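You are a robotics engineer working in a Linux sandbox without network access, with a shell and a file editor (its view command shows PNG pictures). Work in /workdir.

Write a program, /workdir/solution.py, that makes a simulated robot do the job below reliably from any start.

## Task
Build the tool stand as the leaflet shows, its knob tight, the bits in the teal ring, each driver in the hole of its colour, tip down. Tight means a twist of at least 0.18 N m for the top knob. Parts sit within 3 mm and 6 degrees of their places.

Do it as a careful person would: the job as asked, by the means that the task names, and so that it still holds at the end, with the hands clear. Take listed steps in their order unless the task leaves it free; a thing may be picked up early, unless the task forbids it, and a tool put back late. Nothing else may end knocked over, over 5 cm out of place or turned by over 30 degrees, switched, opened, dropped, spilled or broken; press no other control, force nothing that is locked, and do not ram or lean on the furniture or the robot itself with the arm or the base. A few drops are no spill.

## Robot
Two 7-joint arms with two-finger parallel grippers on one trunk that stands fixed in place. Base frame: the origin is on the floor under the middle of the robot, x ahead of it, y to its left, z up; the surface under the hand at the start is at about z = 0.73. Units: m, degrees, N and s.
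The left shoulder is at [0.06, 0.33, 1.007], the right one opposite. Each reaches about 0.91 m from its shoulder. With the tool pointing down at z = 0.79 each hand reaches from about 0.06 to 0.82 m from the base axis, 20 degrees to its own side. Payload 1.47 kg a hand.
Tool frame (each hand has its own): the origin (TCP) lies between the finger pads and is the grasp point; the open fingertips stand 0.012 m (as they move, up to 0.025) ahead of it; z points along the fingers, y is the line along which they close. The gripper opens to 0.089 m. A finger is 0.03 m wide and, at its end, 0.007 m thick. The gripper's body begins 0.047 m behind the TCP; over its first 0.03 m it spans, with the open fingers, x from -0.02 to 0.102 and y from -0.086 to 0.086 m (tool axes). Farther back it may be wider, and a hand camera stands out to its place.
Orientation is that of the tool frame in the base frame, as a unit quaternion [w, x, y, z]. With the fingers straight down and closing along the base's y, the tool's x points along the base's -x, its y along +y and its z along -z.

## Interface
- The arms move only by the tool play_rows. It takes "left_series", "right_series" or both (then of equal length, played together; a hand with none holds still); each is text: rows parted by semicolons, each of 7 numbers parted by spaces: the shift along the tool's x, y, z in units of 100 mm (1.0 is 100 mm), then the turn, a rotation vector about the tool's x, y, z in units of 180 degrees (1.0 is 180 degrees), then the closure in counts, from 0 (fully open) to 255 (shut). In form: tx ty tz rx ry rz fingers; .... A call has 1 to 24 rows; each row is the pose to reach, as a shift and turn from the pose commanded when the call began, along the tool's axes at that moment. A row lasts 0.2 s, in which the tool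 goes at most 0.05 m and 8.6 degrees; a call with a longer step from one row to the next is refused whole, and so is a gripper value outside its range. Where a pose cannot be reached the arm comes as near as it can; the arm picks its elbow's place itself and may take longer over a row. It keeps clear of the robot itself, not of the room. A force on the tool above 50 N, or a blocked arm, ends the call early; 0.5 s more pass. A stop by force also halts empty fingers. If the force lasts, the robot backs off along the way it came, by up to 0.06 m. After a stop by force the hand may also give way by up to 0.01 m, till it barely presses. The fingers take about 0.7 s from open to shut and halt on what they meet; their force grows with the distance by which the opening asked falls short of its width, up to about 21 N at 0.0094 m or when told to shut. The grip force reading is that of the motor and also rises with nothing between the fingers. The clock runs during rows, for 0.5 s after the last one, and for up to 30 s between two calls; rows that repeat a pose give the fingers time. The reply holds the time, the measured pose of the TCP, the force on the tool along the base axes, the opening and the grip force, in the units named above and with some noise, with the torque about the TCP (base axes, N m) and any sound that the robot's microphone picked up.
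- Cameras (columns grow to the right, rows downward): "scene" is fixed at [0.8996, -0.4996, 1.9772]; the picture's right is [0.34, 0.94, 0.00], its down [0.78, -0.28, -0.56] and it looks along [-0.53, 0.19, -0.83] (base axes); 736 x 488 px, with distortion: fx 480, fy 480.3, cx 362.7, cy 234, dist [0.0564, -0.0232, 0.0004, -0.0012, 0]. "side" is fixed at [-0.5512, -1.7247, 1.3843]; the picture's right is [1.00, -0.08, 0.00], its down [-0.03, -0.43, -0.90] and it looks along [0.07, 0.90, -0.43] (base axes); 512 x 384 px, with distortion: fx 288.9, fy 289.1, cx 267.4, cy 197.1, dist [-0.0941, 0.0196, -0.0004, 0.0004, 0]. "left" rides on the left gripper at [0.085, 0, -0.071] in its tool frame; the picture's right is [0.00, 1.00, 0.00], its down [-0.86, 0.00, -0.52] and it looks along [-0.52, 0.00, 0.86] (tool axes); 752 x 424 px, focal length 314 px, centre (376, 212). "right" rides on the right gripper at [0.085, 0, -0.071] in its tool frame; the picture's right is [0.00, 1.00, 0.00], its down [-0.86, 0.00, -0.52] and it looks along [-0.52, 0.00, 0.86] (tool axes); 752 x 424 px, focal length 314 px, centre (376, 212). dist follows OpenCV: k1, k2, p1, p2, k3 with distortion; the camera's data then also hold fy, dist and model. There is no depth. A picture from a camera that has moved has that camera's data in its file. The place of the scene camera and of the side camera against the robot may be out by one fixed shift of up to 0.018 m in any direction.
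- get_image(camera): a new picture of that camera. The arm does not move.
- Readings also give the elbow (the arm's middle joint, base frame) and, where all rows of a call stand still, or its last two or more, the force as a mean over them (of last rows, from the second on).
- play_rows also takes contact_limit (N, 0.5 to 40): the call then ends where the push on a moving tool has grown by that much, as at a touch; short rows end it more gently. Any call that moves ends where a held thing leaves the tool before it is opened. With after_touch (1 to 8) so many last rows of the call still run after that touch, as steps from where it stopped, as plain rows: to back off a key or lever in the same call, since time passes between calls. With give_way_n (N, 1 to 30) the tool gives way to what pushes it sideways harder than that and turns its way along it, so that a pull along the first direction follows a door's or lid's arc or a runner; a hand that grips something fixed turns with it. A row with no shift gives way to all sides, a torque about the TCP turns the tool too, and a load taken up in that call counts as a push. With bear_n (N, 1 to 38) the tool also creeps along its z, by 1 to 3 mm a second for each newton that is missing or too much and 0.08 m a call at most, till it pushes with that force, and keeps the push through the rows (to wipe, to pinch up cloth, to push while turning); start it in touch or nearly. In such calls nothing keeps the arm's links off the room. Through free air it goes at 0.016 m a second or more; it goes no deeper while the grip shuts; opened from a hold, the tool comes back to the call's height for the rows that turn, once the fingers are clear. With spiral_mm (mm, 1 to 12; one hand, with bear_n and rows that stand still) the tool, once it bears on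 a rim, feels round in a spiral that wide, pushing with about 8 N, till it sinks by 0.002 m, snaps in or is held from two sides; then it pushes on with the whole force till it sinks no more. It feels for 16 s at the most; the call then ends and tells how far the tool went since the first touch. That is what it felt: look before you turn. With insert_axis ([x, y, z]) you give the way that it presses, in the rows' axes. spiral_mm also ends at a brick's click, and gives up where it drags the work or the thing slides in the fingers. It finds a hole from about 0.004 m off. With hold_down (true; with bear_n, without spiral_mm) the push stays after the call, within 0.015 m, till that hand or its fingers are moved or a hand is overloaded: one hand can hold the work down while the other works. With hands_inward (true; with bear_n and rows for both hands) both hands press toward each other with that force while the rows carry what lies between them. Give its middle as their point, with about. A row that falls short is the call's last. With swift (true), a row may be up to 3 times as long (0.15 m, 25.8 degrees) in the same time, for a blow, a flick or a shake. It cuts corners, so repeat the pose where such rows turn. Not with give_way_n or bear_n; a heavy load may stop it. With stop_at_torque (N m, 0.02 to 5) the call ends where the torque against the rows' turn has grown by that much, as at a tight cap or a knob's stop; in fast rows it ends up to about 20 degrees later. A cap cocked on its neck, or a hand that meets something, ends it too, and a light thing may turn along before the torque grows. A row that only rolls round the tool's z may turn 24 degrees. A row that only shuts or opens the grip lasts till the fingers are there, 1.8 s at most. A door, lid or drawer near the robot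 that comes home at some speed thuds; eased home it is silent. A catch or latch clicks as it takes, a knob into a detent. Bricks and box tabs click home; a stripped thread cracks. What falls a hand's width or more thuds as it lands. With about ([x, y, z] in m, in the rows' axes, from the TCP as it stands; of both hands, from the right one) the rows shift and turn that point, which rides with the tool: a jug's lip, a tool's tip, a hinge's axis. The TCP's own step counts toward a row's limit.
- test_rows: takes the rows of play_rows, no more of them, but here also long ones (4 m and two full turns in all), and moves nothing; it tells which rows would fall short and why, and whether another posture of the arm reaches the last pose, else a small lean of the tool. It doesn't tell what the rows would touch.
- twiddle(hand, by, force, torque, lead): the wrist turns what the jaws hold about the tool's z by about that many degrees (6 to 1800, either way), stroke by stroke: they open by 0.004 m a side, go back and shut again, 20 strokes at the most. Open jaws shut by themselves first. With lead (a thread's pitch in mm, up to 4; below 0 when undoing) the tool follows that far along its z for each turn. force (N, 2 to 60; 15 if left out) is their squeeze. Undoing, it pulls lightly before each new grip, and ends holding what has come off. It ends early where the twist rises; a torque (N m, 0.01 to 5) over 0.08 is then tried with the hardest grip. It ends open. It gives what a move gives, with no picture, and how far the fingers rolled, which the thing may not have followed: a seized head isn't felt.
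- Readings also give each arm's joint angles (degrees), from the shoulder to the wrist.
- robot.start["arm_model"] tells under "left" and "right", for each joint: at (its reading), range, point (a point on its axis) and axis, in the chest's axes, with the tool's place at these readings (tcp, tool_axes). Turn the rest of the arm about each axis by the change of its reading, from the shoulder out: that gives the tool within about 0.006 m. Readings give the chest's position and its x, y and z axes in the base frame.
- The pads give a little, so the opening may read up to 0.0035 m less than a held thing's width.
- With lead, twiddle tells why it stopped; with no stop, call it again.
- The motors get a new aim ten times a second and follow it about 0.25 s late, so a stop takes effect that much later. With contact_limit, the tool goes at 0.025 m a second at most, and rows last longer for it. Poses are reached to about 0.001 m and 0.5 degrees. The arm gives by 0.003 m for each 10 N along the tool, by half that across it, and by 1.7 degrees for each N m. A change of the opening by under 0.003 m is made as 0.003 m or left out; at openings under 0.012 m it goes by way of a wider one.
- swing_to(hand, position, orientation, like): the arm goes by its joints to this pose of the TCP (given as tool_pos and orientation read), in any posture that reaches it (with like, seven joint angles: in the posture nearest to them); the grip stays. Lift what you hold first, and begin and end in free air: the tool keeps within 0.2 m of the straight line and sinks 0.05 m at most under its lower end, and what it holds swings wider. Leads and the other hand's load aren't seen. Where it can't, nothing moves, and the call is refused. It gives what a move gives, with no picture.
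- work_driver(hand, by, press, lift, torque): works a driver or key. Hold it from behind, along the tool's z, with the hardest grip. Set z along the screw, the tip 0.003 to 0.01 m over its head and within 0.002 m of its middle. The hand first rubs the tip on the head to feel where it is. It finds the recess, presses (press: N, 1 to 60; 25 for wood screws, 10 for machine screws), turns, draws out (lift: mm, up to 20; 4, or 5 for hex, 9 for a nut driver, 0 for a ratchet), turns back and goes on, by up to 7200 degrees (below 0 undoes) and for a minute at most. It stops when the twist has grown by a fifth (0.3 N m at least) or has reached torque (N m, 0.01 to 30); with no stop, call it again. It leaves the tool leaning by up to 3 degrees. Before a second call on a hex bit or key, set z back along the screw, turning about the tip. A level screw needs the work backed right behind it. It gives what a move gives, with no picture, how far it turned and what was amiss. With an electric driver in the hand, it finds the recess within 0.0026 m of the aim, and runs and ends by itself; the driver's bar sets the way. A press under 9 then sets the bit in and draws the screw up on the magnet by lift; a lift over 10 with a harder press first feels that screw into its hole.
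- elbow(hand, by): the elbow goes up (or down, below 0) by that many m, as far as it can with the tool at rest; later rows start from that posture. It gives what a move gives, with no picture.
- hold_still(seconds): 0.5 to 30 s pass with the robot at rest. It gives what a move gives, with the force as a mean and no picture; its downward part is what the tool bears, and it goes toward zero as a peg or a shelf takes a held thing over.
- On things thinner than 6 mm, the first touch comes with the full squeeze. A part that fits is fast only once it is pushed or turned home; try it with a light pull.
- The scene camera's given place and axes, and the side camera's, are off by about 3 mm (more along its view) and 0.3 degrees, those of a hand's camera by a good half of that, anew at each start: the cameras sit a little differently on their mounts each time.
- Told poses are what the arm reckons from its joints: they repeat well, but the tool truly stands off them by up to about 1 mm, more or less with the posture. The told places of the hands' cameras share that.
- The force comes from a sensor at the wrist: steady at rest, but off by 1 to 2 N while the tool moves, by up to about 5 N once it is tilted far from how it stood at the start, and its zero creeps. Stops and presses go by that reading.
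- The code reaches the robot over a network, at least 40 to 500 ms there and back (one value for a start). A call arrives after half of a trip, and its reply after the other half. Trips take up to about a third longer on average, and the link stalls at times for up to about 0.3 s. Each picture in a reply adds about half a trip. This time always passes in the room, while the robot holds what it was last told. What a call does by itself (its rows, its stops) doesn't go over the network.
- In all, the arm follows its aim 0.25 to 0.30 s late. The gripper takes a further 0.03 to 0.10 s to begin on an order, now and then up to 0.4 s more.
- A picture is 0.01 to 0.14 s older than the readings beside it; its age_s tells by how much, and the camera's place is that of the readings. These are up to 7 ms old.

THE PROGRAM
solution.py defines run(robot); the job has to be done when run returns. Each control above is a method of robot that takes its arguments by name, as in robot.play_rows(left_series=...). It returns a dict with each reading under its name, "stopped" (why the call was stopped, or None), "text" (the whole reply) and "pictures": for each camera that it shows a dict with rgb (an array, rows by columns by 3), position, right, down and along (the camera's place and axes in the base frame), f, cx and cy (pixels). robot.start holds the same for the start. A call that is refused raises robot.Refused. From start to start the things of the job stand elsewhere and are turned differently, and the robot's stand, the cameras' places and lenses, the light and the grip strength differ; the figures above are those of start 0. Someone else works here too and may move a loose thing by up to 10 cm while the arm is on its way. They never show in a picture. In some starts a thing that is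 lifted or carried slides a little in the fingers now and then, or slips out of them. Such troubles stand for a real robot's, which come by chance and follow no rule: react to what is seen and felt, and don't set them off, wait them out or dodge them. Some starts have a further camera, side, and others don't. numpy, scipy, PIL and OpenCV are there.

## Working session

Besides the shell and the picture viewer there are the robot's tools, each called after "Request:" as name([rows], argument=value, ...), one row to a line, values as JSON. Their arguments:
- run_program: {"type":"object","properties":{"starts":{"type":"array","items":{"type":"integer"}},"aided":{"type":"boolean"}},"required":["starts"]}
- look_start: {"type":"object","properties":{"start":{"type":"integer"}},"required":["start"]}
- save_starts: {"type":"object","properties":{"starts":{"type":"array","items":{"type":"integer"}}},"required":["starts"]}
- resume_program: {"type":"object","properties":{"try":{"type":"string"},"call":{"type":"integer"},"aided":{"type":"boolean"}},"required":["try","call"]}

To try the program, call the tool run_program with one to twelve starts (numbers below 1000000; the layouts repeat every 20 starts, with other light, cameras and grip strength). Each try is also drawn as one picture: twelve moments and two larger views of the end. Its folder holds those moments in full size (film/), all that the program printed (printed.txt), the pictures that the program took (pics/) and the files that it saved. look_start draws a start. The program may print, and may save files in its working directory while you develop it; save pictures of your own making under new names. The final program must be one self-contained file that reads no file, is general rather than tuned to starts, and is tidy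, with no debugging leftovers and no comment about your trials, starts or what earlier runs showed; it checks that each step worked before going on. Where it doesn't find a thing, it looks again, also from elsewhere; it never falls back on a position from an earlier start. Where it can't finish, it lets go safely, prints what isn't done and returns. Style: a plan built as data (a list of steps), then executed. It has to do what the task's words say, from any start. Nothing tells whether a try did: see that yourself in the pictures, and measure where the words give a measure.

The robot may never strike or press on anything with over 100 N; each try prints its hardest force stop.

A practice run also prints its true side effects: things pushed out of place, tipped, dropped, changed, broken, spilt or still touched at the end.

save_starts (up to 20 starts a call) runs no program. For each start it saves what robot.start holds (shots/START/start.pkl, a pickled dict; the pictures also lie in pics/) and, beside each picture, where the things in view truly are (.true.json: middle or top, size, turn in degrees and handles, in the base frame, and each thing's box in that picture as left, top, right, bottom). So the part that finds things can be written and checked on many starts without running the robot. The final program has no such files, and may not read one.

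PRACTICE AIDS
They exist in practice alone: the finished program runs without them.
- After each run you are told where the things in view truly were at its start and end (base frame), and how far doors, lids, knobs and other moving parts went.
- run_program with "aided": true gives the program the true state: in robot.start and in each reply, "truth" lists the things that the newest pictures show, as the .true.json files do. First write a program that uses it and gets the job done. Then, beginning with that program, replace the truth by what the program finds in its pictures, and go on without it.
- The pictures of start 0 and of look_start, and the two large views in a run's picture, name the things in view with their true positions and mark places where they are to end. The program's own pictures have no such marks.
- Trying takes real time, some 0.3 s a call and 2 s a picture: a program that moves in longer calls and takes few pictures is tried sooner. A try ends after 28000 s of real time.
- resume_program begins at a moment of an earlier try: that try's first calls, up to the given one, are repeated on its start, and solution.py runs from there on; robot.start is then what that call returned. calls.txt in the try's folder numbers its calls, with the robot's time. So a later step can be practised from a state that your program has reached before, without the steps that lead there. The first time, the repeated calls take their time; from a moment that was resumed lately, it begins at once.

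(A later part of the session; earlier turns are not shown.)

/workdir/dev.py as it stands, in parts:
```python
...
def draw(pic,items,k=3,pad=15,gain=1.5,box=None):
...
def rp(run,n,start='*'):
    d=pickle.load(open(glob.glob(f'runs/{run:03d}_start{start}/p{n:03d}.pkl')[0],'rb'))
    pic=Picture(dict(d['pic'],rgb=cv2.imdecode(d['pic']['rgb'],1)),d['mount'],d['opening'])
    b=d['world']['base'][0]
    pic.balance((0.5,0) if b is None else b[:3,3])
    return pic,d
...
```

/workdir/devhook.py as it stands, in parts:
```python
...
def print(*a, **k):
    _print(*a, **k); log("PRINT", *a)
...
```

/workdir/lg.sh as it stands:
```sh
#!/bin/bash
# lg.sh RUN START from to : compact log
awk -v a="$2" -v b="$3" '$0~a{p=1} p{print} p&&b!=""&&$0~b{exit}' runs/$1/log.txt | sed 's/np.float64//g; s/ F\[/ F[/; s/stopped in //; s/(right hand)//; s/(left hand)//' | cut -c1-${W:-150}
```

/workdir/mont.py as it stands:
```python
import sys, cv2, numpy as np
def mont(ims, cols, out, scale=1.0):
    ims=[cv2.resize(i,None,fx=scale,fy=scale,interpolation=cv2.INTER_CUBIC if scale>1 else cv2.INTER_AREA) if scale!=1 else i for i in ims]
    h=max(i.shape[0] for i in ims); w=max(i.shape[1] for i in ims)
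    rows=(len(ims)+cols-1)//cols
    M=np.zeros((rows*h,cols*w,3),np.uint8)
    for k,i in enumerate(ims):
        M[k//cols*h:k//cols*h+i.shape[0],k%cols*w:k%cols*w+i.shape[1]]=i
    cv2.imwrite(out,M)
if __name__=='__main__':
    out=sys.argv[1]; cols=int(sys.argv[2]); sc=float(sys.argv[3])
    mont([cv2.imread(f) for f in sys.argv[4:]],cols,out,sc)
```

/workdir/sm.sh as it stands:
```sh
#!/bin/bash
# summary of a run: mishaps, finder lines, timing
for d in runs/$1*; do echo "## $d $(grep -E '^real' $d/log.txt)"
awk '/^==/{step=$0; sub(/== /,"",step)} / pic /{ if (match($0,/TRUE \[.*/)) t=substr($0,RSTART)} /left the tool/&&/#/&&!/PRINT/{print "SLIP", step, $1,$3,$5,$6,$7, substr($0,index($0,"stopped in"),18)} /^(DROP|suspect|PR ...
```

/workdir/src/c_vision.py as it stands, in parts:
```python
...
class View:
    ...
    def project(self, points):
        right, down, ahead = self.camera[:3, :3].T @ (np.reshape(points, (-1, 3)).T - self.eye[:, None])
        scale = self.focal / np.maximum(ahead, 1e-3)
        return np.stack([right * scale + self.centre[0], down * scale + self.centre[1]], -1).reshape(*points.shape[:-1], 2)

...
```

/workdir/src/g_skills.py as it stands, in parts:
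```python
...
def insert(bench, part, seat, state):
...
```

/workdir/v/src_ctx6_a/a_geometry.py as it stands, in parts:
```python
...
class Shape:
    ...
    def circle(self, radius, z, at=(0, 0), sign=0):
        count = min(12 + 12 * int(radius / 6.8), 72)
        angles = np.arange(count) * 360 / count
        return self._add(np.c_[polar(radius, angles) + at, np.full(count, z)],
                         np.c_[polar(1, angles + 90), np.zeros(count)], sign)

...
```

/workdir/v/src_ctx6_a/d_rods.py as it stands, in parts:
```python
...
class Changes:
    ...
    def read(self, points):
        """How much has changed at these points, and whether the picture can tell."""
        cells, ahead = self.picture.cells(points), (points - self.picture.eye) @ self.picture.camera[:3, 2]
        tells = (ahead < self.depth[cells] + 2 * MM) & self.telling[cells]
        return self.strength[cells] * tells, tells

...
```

```bash
cd /workdir && python3 - <<'E'
exec(open('dev.py').read())
ims=[]
for n in (120,131,134,140):
    pic,d=rp(23,n,11)
    b=d['world']['base'][0]
    c=pic.project(b[:3,3]+0.13*Z).astype(int)
    ims.append(draw(pic,[],k=3,box=(max(c[0]-80,0),max(c[1]-60,0),max(c[0]-80,0)+160,max(c[1]-60,0)+120)))
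    print(n,[ (t['name'],t['centre'],t['tilt']) for t in d['truth'] if 'knob' in t['name'] or 'foot' in t['name']])
cv2.imwrite('v/o.png',np.vstack([np.hstack(ims[:2]),np.hstack(ims[2:])]))
E
```

```text
120 []
131 []
134 []
140 []
```

View /workdir/v/o.png

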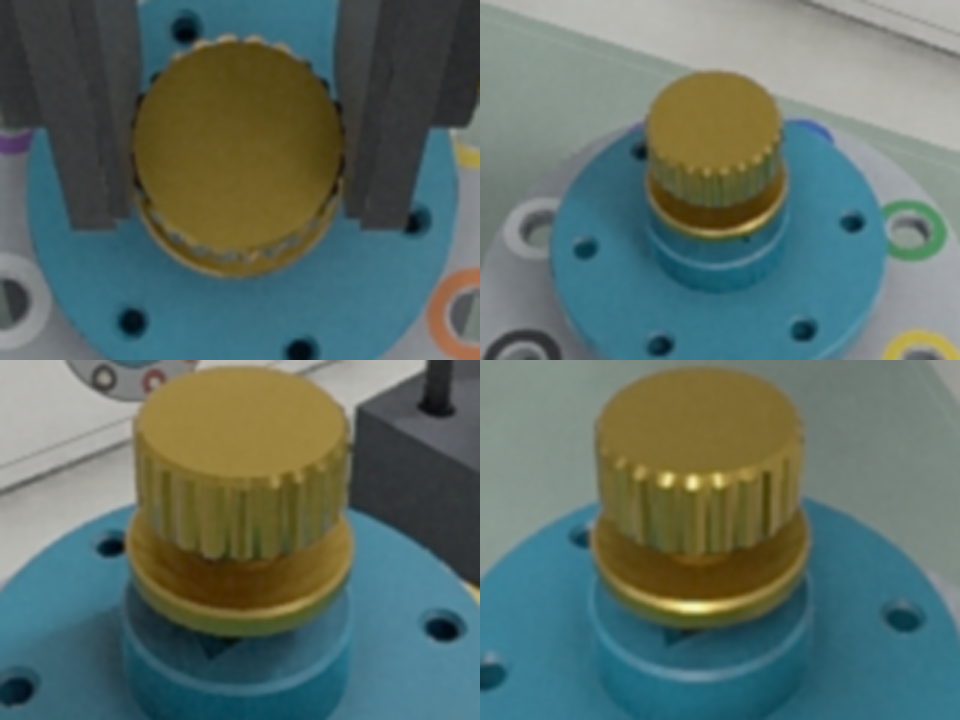

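```bash
cd /workdir && W=130 ./sm.sh 023_start14 | head -30; W=170 ./lg.sh 023_start14 "== screw" | head -48
```

```text
## runs/023_start14 real 3238 cpu 1328
twist the twist at the wrist rose to the torque asked for
twist the grip shut on nothing
twist the jaws are shut, and hold nothing
twist the jaws are shut, and hold nothing
!! the knob slipped out of the fingers
suspect 0.73 [370.54 -96.95 736.29] [ 0.16 0.99 -0. ]
found 0.6 [369.11 -96.76 742.57] [0.15 0.99 0.01] 
suspect 0.86 [415.43 250.22 740.42] [ 0.48 0.88 -0.04]
found 0.68 [413.96 249.77 743.74] [ 0.46 0.89 -0.02] TRUE [0.414, 0.249, 0.744] tilt 91
twist the grip shut on nothing
twist the jaws are shut, and hold nothing
twist the jaws are shut, and hold nothing
twist the jaws are shut, and hold nothing
twist the jaws are shut, and hold nothing
twist the jaws are shut, and hold nothing
twist the jaws are shut, and hold nothing
twist the jaws are shut, and hold nothing
twist the jaws are shut, and hold nothing
!! the knob slipped out of the fingers
suspect 0.73 [442.12 7.74 866.41] [-0.07 -0.01 1. ]
found 0.65 [440.78 8.71 869.1 ] [-0.01 -0. 1. ] 
!! the stand is not clearly seen
!! the stand is not clearly seen
!! the stand is not clearly seen
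!! the left arm slip
suspect 0.44 [682.86 -69.21 822.06] [-0.75 -0.65 0.11]
suspect 0.42 [593.72 145.19 735.95] [-0.33 -0.04 0.94]
suspect 0.57 [565.48 178.08 731.92] [-0.17 -0.16 0.97]
!! the left arm slip
== screw the knob tight
   state s110
option 3.1 True right 320 Grip(width=26, height=18, tilt=30, offset=-4, depth=4, cost=1, roll=0) [-0. -0. 20.]
   #114 t227 play10 r [0.55, -0.0384, 0.8124] o0.0436 F[0.7, -0.5, 2.2] J[10, 41, 15, 87, 18, 68, -127] 
   #115 pic right 
  fit ['knob'] [ 0.4 -0.3  0.1 -0.   0.   0. ] 0.85 99
   #116 t230 play13 r [0.5494, -0.0385, 0.7682] o0.0436 F[0.3, -0.2, 1.7] J[10, 46, 15, 87, 18, 64, -128] 
   #117 t232 play2 r [0.5493, -0.0386, 0.7681] o0.0268 F[0.3, -0.2, 1.6] J[10, 46, 15, 87, 18, 64, -128] 
gripped 0.0268 [ 0.3 -0.2  1.6]
back out [0. 0. 4.]
   #118 t233 play3 r [0.5493, -0.0388, 0.7886] o0.0268 F[0.2, -0.3, 0.8] J[10, 44, 15, 87, 17, 66, -127] 
   #119 pic right 
  fit [''] [-0.7 -0.2  1.   0.1 -2.4 -0. ] 0.83 83
   #121 t235 play7 r [0.4456, 0.0075, 0.9083] o0.0268 F[0.3, -0.4, 1.3] J[13, 24, 20, 98, 21, 75, -126] 
   #122 pic right 
  fit [''] [-0.  -0.1  0.2 -0.  -0.5 -0. ] 0.86 83
  fit ['base'] [ 0.  -0.4  0.  -0.   0.  -0.1] 0.82 402
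   #123 t238 play20 r [0.4463, 0.0061, 0.8946] o0.0268 F[0.0, -0.6, 2.1] J[12, 26, 20, 99, 21, 74, -127] row 11 : CONTACT
lower True [ 0.   -0.09  5.36] [ 0.  -0.6  2.1] [-0.01 -0.14 -0.04]
   #124 t250 twid1 r [0.4464, 0.0065, 0.8939] o0.04 F[0.2, -0.4, 2.3] J[13, 25, 18, 100, 22, 73, -116] the twist at the wrist rose to the torque asked for fingers rolled:
twist the twist at the wrist rose to the torque asked for
   #125 t283 twid1 r [0.4537, -0.0037, 0.8945] o0.0 F[0.2, -0.4, 2.1] J[24, 24, 4, 100, 28, 75, 19] the grip shut on nothing fingers rolled: -220.0 strokes: 2
twist the grip shut on nothing
   #126 t285 twid1 r [0.4537, -0.0037, 0.8945] o0.0 F[0.2, -0.4, 2.1] J[24, 24, 4, 100, 28, 75, 19] the jaws are shut, and hold nothing fingers rolled: 0.0 strokes: 0
twist the jaws are shut, and hold nothing
   #127 t287 twid1 r [0.4537, -0.0037, 0.8945] o0.0 F[0.2, -0.5, 2.0] J[24, 24, 4, 100, 28, 75, 19] the jaws are shut, and hold nothing fingers rolled: 0.0 strokes: 0
twist the jaws are shut, and hold nothing
   #128 t288 play2 r [0.4537, -0.0037, 0.8945] o0.0 F[0.2, -0.4, 2.0] J[24, 24, 4, 100, 28, 75, 19] 
   #129 t290 play3 r [0.4543, -0.0037, 0.9049] o0.0 F[0.1, -0.3, 2.1] J[24, 23, 4, 99, 28, 77, 20] 
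PRINT screw the knob tight: the knob slipped out of the fingers
back out [0. 0. 4.]
   #130 t291 play5 r [0.4541, -0.0039, 0.9459] o0.0 F[0.1, -0.6, 2.0] J[23, 21, 4, 96, 28, 82, 22] 
   #131 t297 play24 r [0.4241, -0.0057, 0.9468] o0.0888 F[0.1, -0.1, 0.9] J[30, 18, 17, 97, -11, 82, -47] 
   #132 t301 play14 r [0.3944, -0.0066, 0.9505] o0.0888 F[0.0, 0.2, -0.2] J[22, 0, 22, 120, 0, 60, -153] 
   #133 pic right 
suspect 0.73 [370.54 -96.95 736.29] [ 0.16  0.99 -0.  ]
   #135 t333 play8 r [0.353, -0.0974, 0.8202] o0.0888 F[-0.1, 1.1, -2.5] J[-17, -17, 59, 161, -59, 8, -80] 
   #136 pic right 
   #137 t337 play16 r [0.2989, -0.4206, 1.0386] o0.0888 F[0.2, -0.1, 0.1] J[6, -48, -18, 142, -13, 85, -130] 
   #138 t338 swin1 r [0.2998, -0.4203, 1.0397] o0.0888 F[0.2, -0.1, 0.1] J[-12, -45, -6, 142, -4, 83, -141] 
   #140 t343 play17 r [0.3232, -0.0148, 0.8795] o0.0888 F[0.2, 0.4, -1.3] J[-45, -32, 102, 124, 3, 64, -66] 
   #141 pic right 
   #142 t347 play17 r [0.2989, -0.4213, 1.0401] o0.0888 F[0.5, -0.2, 0.0] J[-9, -46, -8, 142, -6, 83, -139] 
   #144 t353 play24 r [0.3541, -0.1748, 0.8812] o0.0888 F[0.2, 0.2, 0.4] J[-44, -38, 62, 147, 47, 68, 42] 
   #145 t355 play9 r [0.3745, -0.0896, 0.8212] o0.0888 F[0.4, 0.3, -0.4] J[-48, -47, 85, 148, 78, 53, 101] 
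   #146 pic right 
found 0.6 [369.11 -96.76 742.57] [0.15 0.99 0.01]
option 48.2 False left 350 Grip(width=30, height=3, tilt=-120, offset=4, depth=4, cost=1, roll=0) [-5.49  0.87 31.51]
```

```bash
cd /workdir && for s in 17 2 4; do W=150 ./sm.sh "023_start$s/" | head -42; done
```

```text
## runs/023_start17/calls.txt 
## runs/023_start17/film 
## runs/023_start17/film.png 
## runs/023_start17/log.txt 
## runs/023_start17/p006.pkl 
## runs/023_start17/p008.pkl 
## runs/023_start17/p012.pkl 
## runs/023_start17/p016.pkl 
## runs/023_start17/p019.pkl 
## runs/023_start17/p024.pkl 
## runs/023_start17/p026.pkl 
## runs/023_start17/p028.pkl 
## runs/023_start17/p032.pkl 
## runs/023_start17/p035.pkl 
## runs/023_start17/p040.pkl 
## runs/023_start17/p046.pkl 
## runs/023_start17/p048.pkl 
## runs/023_start17/p050.pkl 
## runs/023_start17/p054.pkl 
## runs/023_start17/p057.pkl 
## runs/023_start17/p062.pkl 
## runs/023_start17/p068.pkl 
## runs/023_start17/p070.pkl 
## runs/023_start17/p072.pkl 
## runs/023_start17/p076.pkl 
## runs/023_start17/p079.pkl 
## runs/023_start17/p084.pkl 
## runs/023_start17/p086.pkl 
## runs/023_start17/p091.pkl 
## runs/023_start17/p093.pkl 
## runs/023_start17/p095.pkl 
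## runs/023_start17/p099.pkl 
## runs/023_start17/p103.pkl 
## runs/023_start17/p107.pkl 
## runs/023_start17/p111.pkl 
## runs/023_start17/p115.pkl 
## runs/023_start17/p119.pkl 
## runs/023_start17/p126.pkl 
## runs/023_start17/p128.pkl 
## runs/023_start17/p130.pkl 
## runs/023_start17/p133.pkl 
## runs/023_start17/p136.pkl 
## runs/023_start2/calls.txt 
## runs/023_start2/film 
## runs/023_start2/film.png 
## runs/023_start2/log.txt 
## runs/023_start2/p006.pkl 
## runs/023_start2/p008.pkl 
## runs/023_start2/p012.pkl 
## runs/023_start2/p016.pkl 
## runs/023_start2/p020.pkl 
## runs/023_start2/p022.pkl 
## runs/023_start2/p025.pkl 
## runs/023_start2/p029.pkl 
## runs/023_start2/p033.pkl 
## runs/023_start2/p039.pkl 
## runs/023_start2/p045.pkl 
## runs/023_start2/p047.pkl 
## runs/023_start2/p049.pkl 
## runs/023_start2/p053.pkl 
## runs/023_start2/p056.pkl 
## runs/023_start2/p062.pkl 
## runs/023_start2/p068.pkl 
## runs/023_start2/p070.pkl 
## runs/023_start2/p072.pkl 
## runs/023_start2/p076.pkl 
## runs/023_start2/p079.pkl 
## runs/023_start2/p084.pkl 
## runs/023_start2/p086.pkl 
## runs/023_start2/p091.pkl 
## runs/023_start2/p093.pkl 
## runs/023_start2/p095.pkl 
## runs/023_start2/p099.pkl 
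## runs/023_start2/p102.pkl 
## runs/023_start2/p106.pkl 
## runs/023_start2/p110.pkl 
## runs/023_start2/p114.pkl 
## runs/023_start2/p117.pkl 
## runs/023_start2/p123.pkl 
## runs/023_start2/p126.pkl 
## runs/023_start2/p128.pkl 
## runs/023_start2/p131.pkl 
## runs/023_start2/p134.pkl 
## runs/023_start2/p139.pkl 
## runs/023_start4/calls.txt 
## runs/023_start4/film 
## runs/023_start4/film.png 
## runs/023_start4/log.txt 
## runs/023_start4/p006.pkl 
## runs/023_start4/p008.pkl 
## runs/023_start4/p012.pkl 
## runs/023_start4/p016.pkl 
## runs/023_start4/p019.pkl 
## runs/023_start4/p023.pkl 
## runs/023_start4/p025.pkl 
## runs/023_start4/p027.pkl 
## runs/023_start4/p031.pkl 
## runs/023_start4/p034.pkl 
## runs/023_start4/p041.pkl 
## runs/023_start4/p047.pkl 
## runs/023_start4/p049.pkl 
## runs/023_start4/p051.pkl 
## runs/023_start4/p055.pkl 
## runs/023_start4/p060.pkl 
## runs/023_start4/p063.pkl 
## runs/023_start4/p066.pkl 
## runs/023_start4/p069.pkl 
## runs/023_start4/p074.pkl 
## runs/023_start4/p076.pkl 
## runs/023_start4/p078.pkl 
## runs/023_start4/p082.pkl 
## runs/023_start4/p085.pkl 
## runs/023_start4/p091.pkl 
## runs/023_start4/p095.pkl 
## runs/023_start4/p097.pkl 
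## runs/023_start4/p099.pkl 
## runs/023_start4/p1002.pkl 
## runs/023_start4/p1005.pkl 
## runs/023_start4/p1012.pkl 
## runs/023_start4/p1016.pkl 
## runs/023_start4/p1019.pkl 
## runs/023_start4/p1025.pkl 
## runs/023_start4/p103.pkl 
## runs/023_start4/p106.pkl 
## runs/023_start4/p111.pkl 
## runs/023_start4/p113.pkl grep: runs/023_start17/calls.txt/log.txt: Not a directory
awk: fatal: cannot open file `runs/023_start17/calls.txt/log.txt' for reading: Not a directory
grep: runs/023_start17/film/log.txt: No such file or directory
awk: fatal: cannot open file `runs/023_start17/film/log.txt' for reading: No such file or directory
grep: runs/023_start17/film.png/log.txt: Not a directory
awk: fatal: cannot open file `runs/023_start17/film.png/log.txt' for reading: Not a directory
grep: runs/023_start17/log.txt/log.txt: Not a directory
awk: fatal: cannot open file `runs/023_start17/log.txt/log.txt' for reading: Not a directory
grep: runs/023_start17/p006.pkl/log.txt: Not a directory
awk: fatal: cannot open file `runs/023_start17/p006.pkl/log.txt' for reading: Not a directory
grep: runs/023_start17/p008.pkl/log.txt: Not a directory
awk: fatal: cannot open file `runs/023_start17/p008.pkl/log.txt' for reading: Not a directory
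grep: runs/023_start17/p012.pkl/log.txt: Not a directory
awk: fatal: cannot open file `runs/023_start17/p012.pkl/log.txt' for reading: Not a directory
grep: runs/023_start17/p016.pkl/log.txt: Not a directory
awk: fatal: cannot open file `runs/023_start17/p016.pkl/log.txt' for reading: Not a directory
grep: runs/023_start17/p019.pkl/log.txt: Not a directory
awk: fatal: cannot open file `runs/023_start17/p019.pkl/log.txt' for reading: Not a directory
grep: runs/023_start17/p024.pkl/log.txt: Not a directory
awk: fatal: cannot open file `runs/023_start17/p024.pkl/log.txt' for reading: Not a directory
grep: runs/023_start17/p026.pkl/log.txt: Not a directory
awk: fatal: cannot open file `runs/023_start17/p026.pkl/log.txt' for reading: Not a directory
grep: runs/023_start17/p028.pkl/log.txt: Not a directory
awk: fatal: cannot open file `runs/023_start17/p028.pkl/log.txt' for reading: Not a directory
grep: runs/023_start17/p032.pkl/log.txt: Not a directory
awk: fatal: cannot open file `runs/023_start17/p032.pkl/log.txt' for reading: Not a directory
grep: runs/023_start17/p035.pkl/log.txt: Not a directory
awk: fatal: cannot open file `runs/023_start17/p035.pkl/log.txt' for reading: Not a directory
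grep: runs/023_start17/p040.pkl/log.txt: Not a directory
awk: fatal: cannot open file `runs/023_start17/p040.pkl/log.txt' for reading: Not a directory
grep: runs/023_start17/p046.pkl/log.txt: Not a directory
awk: fatal: cannot open file `runs/023_start17/p046.pkl/log.txt' for reading: Not a directory
grep: runs/023_start17/p048.pkl/log.txt: Not a directory
awk: fatal: cannot open file `runs/023_start17/p048.pkl/log.txt' for reading: Not a directory
grep: runs/023_start17/p050.pkl/log.txt: Not a directory
awk: fatal: cannot open file `runs/023_start17/p050.pkl/log.txt' for reading: Not a directory
grep: runs/023_start17/p054.pkl/log.txt: Not a directory
awk: fatal: cannot open file `runs/023_start17/p054.pkl/log.txt' for reading: Not a directory
grep: runs/023_start17/p057.pkl/log.txt: Not a directory
awk: fatal: cannot open file `runs/023_start17/p057.pkl/log.txt' for reading: Not a directory
grep: runs/023_start17/p062.pkl/log.txt: Not a directory
awk: fatal: cannot open file `runs/023_start17/p062.pkl/log.txt' for reading: Not a directory
grep: runs/023_start17/p068.pkl/log.txt: Not a directory
awk: fatal: cannot open file `runs/023_start17/p068.pkl/log.txt' for reading: Not a directory
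grep: runs/023_start17/p070.pkl/log.txt: Not a directory
awk: fatal: cannot open file `runs/023_start17/p070.pkl/log.txt' for reading: Not a directory
grep: runs/023_start17/p072.pkl/log.txt: Not a directory
awk: fatal: cannot open file `runs/023_start17/p072.pkl/log.txt' for reading: Not a directory
grep: runs/023_start17/p076.pkl/log.txt: Not a directory
awk: fatal: cannot open file `runs/023_start17/p076.pkl/log.txt' for reading: Not a directory
grep: runs/023_start17/p079.pkl/log.txt: Not a directory
awk: fatal: cannot open file `runs/023_start17/p079.pkl/log.txt' for reading: Not a directory
grep: runs/023_start17/p084.pkl/log.txt: Not a directory
awk: fatal: cannot open file `runs/023_start17/p084.pkl/log.txt' for reading: Not a directory
grep: runs/023_start17/p086.pkl/log.txt: Not a directory
awk: fatal: cannot open file `runs/023_start17/p086.pkl/log.txt' for reading: Not a directory
grep: runs/023_start17/p091.pkl/log.txt: Not a directory
awk: fatal: cannot open file `runs/023_start17/p091.pkl/log.txt' for reading: Not a directory
grep: runs/023_start17/p093.pkl/log.txt: Not a directory
awk: fatal: cannot open file `runs/023_start17/p093.pkl/log.txt' for reading: Not a directory
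grep: runs/023_start17/p095.pkl/log.txt: Not a directory
awk: fatal: cannot open file `runs/023_start17/p095.pkl/log.txt' for reading: Not a directory
grep: runs/023_start17/p099.pkl/log.txt: Not a directory
awk: fatal: cannot open file `runs/023_start17/p099.pkl/log.txt' for reading: Not a directory
grep: runs/023_start17/p103.pkl/log.txt: Not a directory
awk: fatal: cannot open file `runs/023_start17/p103.pkl/log.txt' for reading: Not a directory
grep: runs/023_start17/p107.pkl/log.txt: Not a directory
awk: fatal: cannot open file `runs/023_start17/p107.pkl/log.txt' for reading: Not a directory
grep: runs/023_start17/p111.pkl/log.txt: Not a directory
awk: fatal: cannot open file `runs/023_start17/p111.pkl/log.txt' for reading: Not a directory
grep: runs/023_start17/p115.pkl/log.txt: Not a directory
awk: fatal: cannot open file `runs/023_start17/p115.pkl/log.txt' for reading: Not a directory
grep: runs/023_start17/p119.pkl/log.txt: Not a directory
awk: fatal: cannot open file `runs/023_start17/p119.pkl/log.txt' for reading: Not a directory
grep: runs/023_start17/p126.pkl/log.txt: Not a directory
awk: fatal: cannot open file `runs/023_start17/p126.pkl/log.txt' for reading: Not a directory
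grep: runs/023_start17/p128.pkl/log.txt: Not a directory
awk: fatal: cannot open file `runs/023_start17/p128.pkl/log.txt' for reading: Not a directory
grep: runs/023_start17/p130.pkl/log.txt: Not a directory
awk: fatal: cannot open file `runs/023_start17/p130.pkl/log.txt' for reading: Not a directory
grep: runs/023_start17/p133.pkl/log.txt: Not a directory
awk: fatal: cannot open file `runs/023_start17/p133.pkl/log.txt' for reading: Not a directory
grep: runs/023_start17/p136.pkl/log.txt: Not a directory
awk: fatal: cannot open file `runs/023_start17/p136.pkl/log.txt' for reading: Not a directory
grep: runs/023_start17/p140.pkl/log.txt: Not a directory
grep: runs/023_start2/calls.txt/log.txt: Not a directory
awk: fatal: cannot open file `runs/023_start2/calls.txt/log.txt' for reading: Not a directory
grep: runs/023_start2/film/log.txt: No such file or directory
awk: fatal: cannot open file `runs/023_start2/film/log.txt' for reading: No such file or directory
grep: runs/023_start2/film.png/log.txt: Not a directory
awk: fatal: cannot open file `runs/023_start2/film.png/log.txt' for reading: Not a directory
grep: runs/023_start2/log.txt/log.txt: Not a directory
awk: fatal: cannot open file `runs/023_start2/log.txt/log.txt' for reading: Not a directory
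grep: runs/023_start2/p006.pkl/log.txt: Not a directory
awk: fatal: cannot open file `runs/023_start2/p006.pkl/log.txt' for reading: Not a directory
grep: runs/023_start2/p008.pkl/log.txt: Not a directory
awk: fatal: cannot open file `runs/023_start2/p008.pkl/log.txt' for reading: Not a directory
grep: runs/023_start2/p012.pkl/log.txt: Not a directory
awk: fatal: cannot open file `runs/023_start2/p012.pkl/log.txt' for reading: Not a directory
grep: runs/023_start2/p016.pkl/log.txt: Not a directory
awk: fatal: cannot open file `runs/023_start2/p016.pkl/log.txt' for reading: Not a directory
grep: runs/023_start2/p020.pkl/log.txt: Not a directory
awk: fatal: cannot open file `runs/023_start2/p020.pkl/log.txt' for reading: Not a directory
grep: runs/023_start2/p022.pkl/log.txt: Not a directory
awk: fatal: cannot open file `runs/023_start2/p022.pkl/log.txt' for reading: Not a directory
grep: runs/023_start2/p025.pkl/log.txt: Not a directory
awk: fatal: cannot open file `runs/023_start2/p025.pkl/log.txt' for reading: Not a directory
grep: runs/023_start2/p029.pkl/log.txt: Not a directory
awk: fatal: cannot open file `runs/023_start2/p029.pkl/log.txt' for reading: Not a directory
grep: runs/023_start2/p033.pkl/log.txt: Not a directory
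awk: fatal: cannot open file `runs/023_start2/p033.pkl/log.txt' for reading: Not a directory
grep: runs/023_start2/p039.pkl/log.txt: Not a directory
awk: fatal: cannot open file `runs/023_start2/p039.pkl/log.txt' for reading: Not a directory
grep: runs/023_start2/p045.pkl/log.txt: Not a directory
awk: fatal: cannot open file `runs/023_start2/p045.pkl/log.txt' for reading: Not a directory
grep: runs/023_start2/p047.pkl/log.txt: Not a directory
awk: fatal: cannot open file `runs/023_start2/p047.pkl/log.txt' for reading: Not a directory
grep: runs/023_start2/p049.pkl/log.txt: Not a directory
awk: fatal: cannot open file `runs/023_start2/p049.pkl/log.txt' for reading: Not a directory
grep: runs/023_start2/p053.pkl/log.txt: Not a directory
awk: fatal: cannot open file `runs/023_start2/p053.pkl/log.txt' for reading: Not a directory
grep: runs/023_start2/p056.pkl/log.txt: Not a directory
awk: fatal: cannot open file `runs/023_start2/p056.pkl/log.txt' for reading: Not a directory
grep: runs/023_start2/p062.pkl/log.txt: Not a directory
awk: fatal: cannot open file `runs/023_start2/p062.pkl/log.txt' for reading: Not a directory
grep: runs/023_start2/p068.pkl/log.txt: Not a directory
awk: fatal: cannot open file `runs/023_start2/p068.pkl/log.txt' for reading: Not a directory
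grep: runs/023_start2/p070.pkl/log.txt: Not a directory
awk: fatal: cannot open file `runs/023_start2/p070.pkl/log.txt' for reading: Not a directory
grep: runs/023_start2/p072.pkl/log.txt: Not a directory
awk: fatal: cannot open file `runs/023_start2/p072.pkl/log.txt' for reading: Not a directory
grep: runs/023_start2/p076.pkl/log.txt: Not a directory
awk: fatal: cannot open file `runs/023_start2/p076.pkl/log.txt' for reading: Not a directory
grep: runs/023_start2/p079.pkl/log.txt: Not a directory
awk: fatal: cannot open file `runs/023_start2/p079.pkl/log.txt' for reading: Not a directory
grep: runs/023_start2/p084.pkl/log.txt: Not a directory
awk: fatal: cannot open file `runs/023_start2/p084.pkl/log.txt' for reading: Not a directory
grep: runs/023_start2/p086.pkl/log.txt: Not a directory
awk: fatal: cannot open file `runs/023_start2/p086.pkl/log.txt' for reading: Not a directory
grep: runs/023_start2/p091.pkl/log.txt: Not a directory
awk: fatal: cannot open file `runs/023_start2/p091.pkl/log.txt' for reading: Not a directory
grep: runs/023_start2/p093.pkl/log.txt: Not a directory
awk: fatal: cannot open file `runs/023_start2/p093.pkl/log.txt' for reading: Not a directory
grep: runs/023_start2/p095.pkl/log.txt: Not a directory
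awk: fatal: cannot open file `runs/023_start2/p095.pkl/log.txt' for reading: Not a directory
grep: runs/023_start2/p099.pkl/log.txt: Not a directory
awk: fatal: cannot open file `runs/023_start2/p099.pkl/log.txt' for reading: Not a directory
grep: runs/023_start2/p102.pkl/log.txt: Not a directory
awk: fatal: cannot open file `runs/023_start2/p102.pkl/log.txt' for reading: Not a directory
grep: runs/023_start2/p106.pkl/log.txt: Not a directory
awk: fatal: cannot open file `runs/023_start2/p106.pkl/log.txt' for reading: Not a directory
grep: runs/023_start2/p110.pkl/log.txt: Not a directory
awk: fatal: cannot open file `runs/023_start2/p110.pkl/log.txt' for reading: Not a directory
grep: runs/023_start2/p114.pkl/log.txt: Not a directory
awk: fatal: cannot open file `runs/023_start2/p114.pkl/log.txt' for reading: Not a directory
grep: runs/023_start2/p117.pkl/log.txt: Not a directory
awk: fatal: cannot open file `runs/023_start2/p117.pkl/log.txt' for reading: Not a directory
grep: runs/023_start2/p123.pkl/log.txt: Not a directory
awk: fatal: cannot open file `runs/023_start2/p123.pkl/log.txt' for reading: Not a directory
grep: runs/023_start2/p126.pkl/log.txt: Not a directory
awk: fatal: cannot open file `runs/023_start2/p126.pkl/log.txt' for reading: Not a directory
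grep: runs/023_start2/p128.pkl/log.txt: Not a directory
awk: fatal: cannot open file `runs/023_start2/p128.pkl/log.txt' for reading: Not a directory
grep: runs/023_start2/p131.pkl/log.txt: Not a directory
awk: fatal: cannot open file `runs/023_start2/p131.pkl/log.txt' for reading: Not a directory
grep: runs/023_start2/p134.pkl/log.txt: Not a directory
awk: fatal: cannot open file `runs/023_start2/p134.pkl/log.txt' for reading: Not a directory
grep: runs/023_start2/p139.pkl/log.txt: Not a directory
awk: fatal: cannot open file `runs/023_start2/p139.pkl/log.txt' for reading: Not a directory
grep: runs/023_start2/p142.pkl/log.txt: Not a directory
grep: runs/023_start4/calls.txt/log.txt: Not a directory
awk: fatal: cannot open file `runs/023_start4/calls.txt/log.txt' for reading: Not a directory
grep: runs/023_start4/film/log.txt: No such file or directory
awk: fatal: cannot open file `runs/023_start4/film/log.txt' for reading: No such file or directory
grep: runs/023_start4/film.png/log.txt: Not a directory
awk: fatal: cannot open file `runs/023_start4/film.png/log.txt' for reading: Not a directory
grep: runs/023_start4/log.txt/log.txt: Not a directory
awk: fatal: cannot open file `runs/023_start4/log.txt/log.txt' for reading: Not a directory
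grep: runs/023_start4/p006.pkl/log.txt: Not a directory
awk: fatal: cannot open file `runs/023_start4/p006.pkl/log.txt' for reading: Not a directory
grep: runs/023_start4/p008.pkl/log.txt: Not a directory
awk: fatal: cannot open file `runs/023_start4/p008.pkl/log.txt' for reading: Not a directory
grep: runs/023_start4/p012.pkl/log.txt: Not a directory
awk: fatal: cannot open file `runs/023_start4/p012.pkl/log.txt' for reading: Not a directory
grep: runs/023_start4/p016.pkl/log.txt: Not a directory
awk: fatal: cannot open file `runs/023_start4/p016.pkl/log.txt' for reading: Not a directory
grep: runs/023_start4/p019.pkl/log.txt: Not a directory
awk: fatal: cannot open file `runs/023_start4/p019.pkl/log.txt' for reading: Not a directory
grep: runs/023_start4/p023.pkl/log.txt: Not a directory
awk: fatal: cannot open file `runs/023_start4/p023.pkl/log.txt' for reading: Not a directory
grep: runs/023_start4/p025.pkl/log.txt: Not a directory
awk: fatal: cannot open file `runs/023_start4/p025.pkl/log.txt' for reading: Not a directory
grep: runs/023_start4/p027.pkl/log.txt: Not a directory
awk: fatal: cannot open file `runs/023_start4/p027.pkl/log.txt' for reading: Not a directory
grep: runs/023_start4/p031.pkl/log.txt: Not a directory
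awk: fatal: cannot open file `runs/023_start4/p031.pkl/log.txt' for reading: Not a directory
grep: runs/023_start4/p034.pkl/log.txt: Not a directory
awk: fatal: cannot open file `runs/023_start4/p034.pkl/log.txt' for reading: Not a directory
grep: runs/023_start4/p041.pkl/log.txt: Not a directory
awk: fatal: cannot open file `runs/023_start4/p041.pkl/log.txt' for reading: Not a directory
grep: runs/023_start4/p047.pkl/log.txt: Not a directory
awk: fatal: cannot open file `runs/023_start4/p047.pkl/log.txt' for reading: Not a directory
grep: runs/023_start4/p049.pkl/log.txt: Not a directory
awk: fatal: cannot open file `runs/023_start4/p049.pkl/log.txt' for reading: Not a directory
grep: runs/023_start4/p051.pkl/log.txt: Not a directory
awk: fatal: cannot open file `runs/023_start4/p051.pkl/log.txt' for reading: Not a directory
grep: runs/023_start4/p055.pkl/log.txt: Not a directory
awk: fatal: cannot open file `runs/023_start4/p055.pkl/log.txt' for reading: Not a directory
grep: runs/023_start4/p060.pkl/log.txt: Not a directory
awk: fatal: cannot open file `runs/023_start4/p060.pkl/log.txt' for reading: Not a directory
grep: runs/023_start4/p063.pkl/log.txt: Not a directory
awk: fatal: cannot open file `runs/023_start4/p063.pkl/log.txt' for reading: Not a directory
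grep: runs/023_start4/p066.pkl/log.txt: Not a directory
awk: fatal: cannot open file `runs/023_start4/p066.pkl/log.txt' for reading: Not a directory
grep: runs/023_start4/p069.pkl/log.txt: Not a directory
awk: fatal: cannot open file `runs/023_start4/p069.pkl/log.txt' for reading: Not a directory
grep: runs/023_start4/p074.pkl/log.txt: Not a directory
awk: fatal: cannot open file `runs/023_start4/p074.pkl/log.txt' for reading: Not a directory
grep: runs/023_start4/p076.pkl/log.txt: Not a directory
awk: fatal: cannot open file `runs/023_start4/p076.pkl/log.txt' for reading: Not a directory
grep: runs/023_start4/p078.pkl/log.txt: Not a directory
awk: fatal: cannot open file `runs/023_start4/p078.pkl/log.txt' for reading: Not a directory
grep: runs/023_start4/p082.pkl/log.txt: Not a directory
awk: fatal: cannot open file `runs/023_start4/p082.pkl/log.txt' for reading: Not a directory
grep: runs/023_start4/p085.pkl/log.txt: Not a directory
awk: fatal: cannot open file `runs/023_start4/p085.pkl/log.txt' for reading: Not a directory
grep: runs/023_start4/p091.pkl/log.txt: Not a directory
awk: fatal: cannot open file `runs/023_start4/p091.pkl/log.txt' for reading: Not a directory
grep: runs/023_start4/p095.pkl/log.txt: Not a directory
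awk: fatal: cannot open file `runs/023_start4/p095.pkl/log.txt' for reading: Not a directory
grep: runs/023_start4/p097.pkl/log.txt: Not a directory
awk: fatal: cannot open file `runs/023_start4/p097.pkl/log.txt' for reading: Not a directory
grep: runs/023_start4/p099.pkl/log.txt: Not a directory
awk: fatal: cannot open file `runs/023_start4/p099.pkl/log.txt' for reading: Not a directory
grep: runs/023_start4/p1002.pkl/log.txt: Not a directory
awk: fatal: cannot open file `runs/023_start4/p1002.pkl/log.txt' for reading: Not a directory
grep: runs/023_start4/p1005.pkl/log.txt: Not a directory
awk: fatal: cannot open file `runs/023_start4/p1005.pkl/log.txt' for reading: Not a directory
grep: runs/023_start4/p1012.pkl/log.txt: Not a directory
awk: fatal: cannot open file `runs/023_start4/p1012.pkl/log.txt' for reading: Not a directory
grep: runs/023_start4/p1016.pkl/log.txt: Not a directory
awk: fatal: cannot open file `runs/023_start4/p1016.pkl/log.txt' for reading: Not a directory
grep: runs/023_start4/p1019.pkl/log.txt: Not a directory
awk: fatal: cannot open file `runs/023_start4/p1019.pkl/log.txt' for reading: Not a directory
grep: runs/023_start4/p1025.pkl/log.txt: Not a directory
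awk: fatal: cannot open file `runs/023_start4/p1025.pkl/log.txt' for reading: Not a directory
grep: runs/023_start4/p103.pkl/log.txt: Not a directory
awk: fatal: cannot open file `runs/023_start4/p103.pkl/log.txt' for reading: Not a directory
grep: runs/023_start4/p106.pkl/log.txt: Not a directory
awk: fatal: cannot open file `runs/023_start4/p106.pkl/log.txt' for reading: Not a directory
grep: runs/023_start4/p111.pkl/log.txt: Not a directory
awk: fatal: cannot open file `runs/023_start4/p111.pkl/log.txt' for reading: Not a directory
grep: runs/023_start4/p113.pkl/log.txt: Not a directory
awk: fatal: cannot open file `runs/023_start4/p113.pkl/log.txt' for reading: Not a directory
grep: runs/023_start4/p118.pkl/log.txt: Not a directory
```

```bash
cd /workdir && sed -i 's|^for d in runs/\$1\*; do|P="runs/$1*"; [ -f runs/$1/log.txt ] \&\& P=runs/$1; for d in $P; do [ -f $d/log.txt ] \|\| continue;|' sm.sh && for s in 17 2 4; do W=120 ./sm.sh 023_start$s 2>&1 | grep -v twist | head -22; done
```

```text
## runs/023_start17 real 2153 cpu 311
spiral [1.1 4.6 9.5] [ 0.1 -0.01 -0.05]
SLIP put bit 1 in the teal ring #236 play12 [0.5038, -0.2532, 0.8381] stopped in row 5 (
!! the right arm slip
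suspect 2.74 [ 551. -308. 736.] [0.77 0.64 0.04]
found 0.73 [ 550.01 -307.3 736.74] [-0.7 -0.71 0. ] 
!! there is no room to grip the bit 1
found 0.67 [ 549.01 -306.7 736.74] [-0.7 -0.71 0. ] 
!! there is no room to grip the bit 1
suspect 2.76 [552. 3. 813.] [-0.17 -0.98 0.04]
found 0.51 [532.78 22.7 826.34] [0. 0. 1.] 
!! the fingers missed the bit 1
suspect 2.7 [550. 3. 812.] [ 0.39 -0.92 0.01]
found 0.6 [532.92 22.39 826.34] [0. 0. 1.] 
!! the fingers missed the bit 1
suspect 2.82 [550. 4. 812.] [ 0.48 -0.88 -0.01]
found 0.64 [533.38 23.41 826.34] [0. 0. 1.] 
!! the fingers missed the bit 1
suspect 2.47 [492. -18. 813.] [ 0.21 0.98 -0.03]
found 0.73 [498. -37.7 827.38] [0. 0. 1.] 
!! there is no room to grip the bit 1
found 0.75 [490. -34.9 827.38] [0. 0. 1.] 
## runs/023_start2 real 1934 cpu 287
spiral [-0.1 -0.1 0.1] [-0.08 0.08 0. ]
!! the bit 1 slipped out of the fingers
SLIP put bit 1 in the teal ring #238 play5 [0.4964, -0.3162, 0.7899] stopped in row 1 (
found 0.81 [ 492.79 -305.34 743.93] [ 0.18 -0.25 0.95] TRUE [0.5, -0.306, 0.748] tilt 14
!! the fingers missed the bit 1
found 0.81 [ 496.13 -305.13 738.28] [ 0.1 -0.31 0.95] TRUE [0.5, -0.306, 0.748] tilt 14
!! there is no room to grip the bit 1
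suspect 0.84 [ 497. -202. 742.] [0.55 0.73 0.4 ]
found 0.39 [ 512.26 -206.91 755.36] [0. 0. 1.] TRUE [0.5, -0.306, 0.748] tilt 14
!! the fingers missed the bit 1
found 0.34 [ 525.06 -198.11 755.36] [0. 0. 1.] 
!! the fingers missed the bit 1
found 0.53 [ 505.46 -194.91 749.36] [0. 0. 1.] 
!! the fingers missed the bit 1
found 0.38 [ 520.66 -192.91 754.58] [0. 0. 1.] 
!! the fingers missed the bit 1
suspect 2.49 [495. -23. 812.] [-0.22 -0.97 0.1 ]
found 1.04 [511.58 -24.13 827.26] [0. 0. 1.] 
!! there is no room to grip the bit 1
found 1.16 [507.38 -26.93 831.04] [-0.21 -0.2 -0.96] 
!! there is no room to grip the bit 1
## runs/023_start4 real 2536 cpu 503
SLIP put the spacer tube on the post #57 play12 [0.5705, 0.0928, 0.7964] stopped in row 1 (
!! the left arm slip
suspect 0.96 [573.25 91.9 744.76] [-0.01 -0.01 1. ]
found 0.6 [573.22 92.18 745.16] [ 0.01 -0.03 1. ] TRUE [0.574, 0.092, 0.745] tilt 0
SLIP screw the knob tight #143 play14 [0.4639, -0.1754, 0.8494] stopped in row 8 (
!! the right arm slip
suspect 0.75 [ 434.09 -292.38 731.5 ] [-0.07 0.03 -1. ]
found 0.59 [ 430.99 -288.38 741.64] [ 0.01 -0.02 -1. ] 
suspect 0.86 [ 374.62 -201.05 739.65] [ 0.73 -0.68 -0.04]
found 0.61 [ 372.03 -200.88 744.64] [ 0.72 -0.69 -0.04] 
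suspect 0.89 [ 374.73 -198.62 740.26] [-0.03 -0.02 1. ]
found 0.62 [ 373.6 -198.74 742.22] [ 0.01 -0.03 1. ] 
spiral [0.8 2.9 2.7] [ 0.03 0. -0.01]
SLIP put bit 5 in the teal ring #283 play16 [0.5125, -0.1622, 0.8246] stopped in row 5 (
!! the right arm slip
suspect 3.03 [ 530. -183. 736.] [-0.98 -0.2 -0.05]
found 0.49 [ 512.2 -193.88 750.17] [0. 0. 1.] TRUE [0.527, -0.183, 0.736] tilt 90
!! the fingers missed the bit 5
found 0.44 [ 499.4 -207.88 756.17] [0. 0. 1.] TRUE [0.527, -0.183, 0.736] tilt 90
!! the fingers missed the bit 5
found 0.4 [ 486.72 -227.14 756.17] [0. 0. 1.] TRUE [0.527, -0.183, 0.736] tilt 90
```

```bash
cd /workdir && for s in 4 2 17; do echo "#### $s"; awk '/left the tool/&&/#/&&!/PRINT/&&(step~/bit/){p=1} /^==/{step=$0} p' runs/023_start$s/log.txt | grep -E "^(CLOSER|CHANGES|found|suspect|option|gripped|PRINT|      [0-9])" | cut -c1-170 | head -${N:-17}; done; grep -n "state s" runs/023_start17/log.txt | sed -n '14,16p'
```

```text
#### 4
PRINT put bit 5 in the teal ring: the right arm stopped on its way: stopped in row 5 (right hand): the held thing left the tool; the commanded pose is now the measured on
CHANGES bit 5 {0: 288, 5: 291, 1: 294, 3: 297, 4: 300, 7: 303, 2: 306, 6: 313} {0: 232, 5: 235, 1: 238, 3: 241, 4: 244, 7: 247, 2: 250, 6: 257}
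suspect 3.03 [ 530. -183.  736.] [-0.98 -0.2  -0.05]
CLOSER bit 5 [318, 322, 325, 329] [0.5302, -0.1831, 0.7362] [-0.978, -0.202, -0.053]
      0 [ 528.5 -182.   734.7] [-0.95 -0.3   0.05] 0.57 
      0.08 [ 526.9 -182.   736.5] [-0.94 -0.35  0.  ] 0.57 
      0 [ 525.1 -177.   729. ] [0.88 0.39 0.26] 0.67 
      0.08 [ 529.5 -183.8  736.5] [0.92 0.4  0.  ] 0.61 
      0.25 [ 512.2 -193.9  748.4] [0. 0. 1.] 0.49
found 0.49 [ 512.2  -193.88  750.17] [0. 0. 1.]
option 4.6 True right 320 Grip(width=4.5, height=np.float64(11.0), tilt=0, offset=-13, depth=0, cost=2.0864197530864197, roll=0) [ 0.  0. 24.]
gripped 0.0 [ 0.2  0.  -0.3]
PRINT put bit 5 in the teal ring: the fingers missed the bit 5
CLOSER bit 5 [340, 343, 346, 349] [0.5122, -0.1939, 0.7487] [0.0, 0.0, 1.0]
      0.3 [ 502.4 -205.5  747.7] [0.21 0.2  0.96] 0.33 
      0.3 [ 501.  -181.9  748.2] [0.1  0.1  0.99] 0.28 
      0 [ 505.2 -199.5  747.4] [0.   0.1  0.99] 0.55 
#### 2
CLOSER bit 1 [241, 244, 248, 251] [0.4984, -0.3082, 0.746] [0.002, 0.001, 1.0]
      0.3 [ 501.3 -305.3  746.9] [0.21 0.2  0.96] 0.47 
      0 [ 492.8 -305.3  740.5] [ 0.18 -0.25  0.95] 0.81 
      0 [ 499.8 -305.4  748.7] [-0.05 -0.29 -0.96] 0.49 
      0.25 [ 488.  -327.   755.4] [0. 0. 1.] 0.46
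found 0.81 [ 492.79 -305.34  743.93] [ 0.18 -0.25  0.95]
option 14.6 True right 190 Grip(width=4.5, height=np.float64(12.747574084781558), tilt=20, offset=13, depth=0, cost=4.086419753086419, roll=0) [-0.89 -0.93 23.97]
gripped 0.0 [0.1 0.1 0.7]
PRINT put bit 1 in the teal ring: the fingers missed the bit 1
CLOSER bit 1 [262, 265, 268, 272] [0.4925, -0.305, 0.7425] [0.185, -0.248, 0.951]
      0.3 [ 501.3 -305.3  746.9] [0.21 0.2  0.96] 0.43 
      0.3 [ 498.3 -284.7  747.4] [ 0.   -0.1   0.99] 0.19 
      0 [ 496.1 -305.1  736. ] [ 0.1  -0.31  0.95] 0.81 
      0 [ 488.7 -304.5  743.3] [-0.14  0.02 -0.99] 0.58 
      0.25 [ 485.7 -289.8  755.4] [0. 0. 1.] 0.44
found 0.81 [ 496.13 -305.13  738.28] [ 0.1  -0.31  0.95]
PRINT put bit 1 in the teal ring: there is no room to grip the bit 1
#### 17
PRINT put bit 1 in the teal ring: the right arm stopped on its way: stopped in row 5 (right hand): the held thing left the tool; the commanded pose is now the measured on
CHANGES bit 1 {0: 241, 5: 244, 1: 247, 3: 250, 4: 253, 7: 256, 2: 259, 6: 266} {0: 133, 5: 136, 1: 140, 3: 143, 4: 146, 7: 149, 2: 152, 6: 158}
suspect 2.74 [ 551. -308.  736.] [0.77 0.64 0.04]
CLOSER bit 1 [271, 274, 278, 281] [0.5506, -0.3081, 0.7361] [0.771, 0.636, 0.038]
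      0 [ 550.1 -304.9  730.6] [0.72 0.6  0.35] 0.54 
      0.08 [ 549.1 -306.6  736.7] [0.7  0.71 0.  ] 0.53 
      0 [ 549.6 -307.1  736.1] [-0.7  -0.71 -0.04] 0.71 
      0.08 [ 550.  -307.3  736.7] [-0.7  -0.71  0.  ] 0.73 
      0.25 [ 533.4 -328.1  748.6] [0. 0. 1.] 0.53
found 0.73 [ 550.01 -307.3   736.74] [-0.7  -0.71  0.  ]
PRINT put bit 1 in the teal ring: there is no room to grip the bit 1
CLOSER bit 1 [286, 289, 293, 296] [0.5511, -0.3062, 0.7367] [-0.701, -0.714, 0.0]
      0 [ 559.9 -307.2  742.3] [-0.89 -0.46  0.  ] 0.75 
      0.08 [ 549.  -306.7  736.7] [-0.7  -0.71  0.  ] 0.67 
      0 [ 550.1 -305.2  738.1] [ 0.77  0.63 -0.1 ] 0.51 
      0.08 [ 555.5 -300.2  736.7] [0.7  0.71 0.  ] 0.50 
      0.25 [ 535.5 -289.   748.6] [0. 0. 1.] 0.47
300:   state s214
318:   state s227
558:   state s455
```

```bash
cd /workdir && cat > v/t_cl.py <<'E'
import sys; sys.path.insert(0,'/workdir')
exec(open('dev.py').read())
def crop(pic,p,r=45,k=3,marks=()):
    c=pic.project(np.array(p,float)).astype(int); x=int(np.clip(c[0]-r,0,752-2*r)); y=int(np.clip(c[1]-r,0,424-2*r))
    im=draw(pic,[],k=k,box=(x,y,x+2*r,y+2*r))[::-1,::-1].copy()
    for m,col in marks:
        u=((pic.project(np.array(m))-(x,y)+0.5)*k-0.5).astype(int)
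        for q in u: cv2.circle(im,tuple(q.tolist()),3,col,1,cv2.LINE_AA)
    return im[::-1,::-1].copy()
if __name__=='__main__':
  rows=[]
  for s,ns,p,a in ((4,[318,322,325,329],(.5275,-.1825,.7365),(.92,.39,0)),(2,[241,244,248,251],(.5,-.306,.748),(.18,-.25,.95)),(17,[271,274,278,281],(.55,-.3073,.7367),(-.7,-.71,0))):
    p=np.array(p);a=np.array(a)
    rows.append(np.hstack([crop(rp(23,n,s)[0],p,marks=[([p-.014*a,p+.014*a],(0,0,255))]) for n in ns]))
  cv2.imwrite('v/o.png',np.vstack(rows))
E
python3 v/t_cl.py
```

```text
(no output)
```

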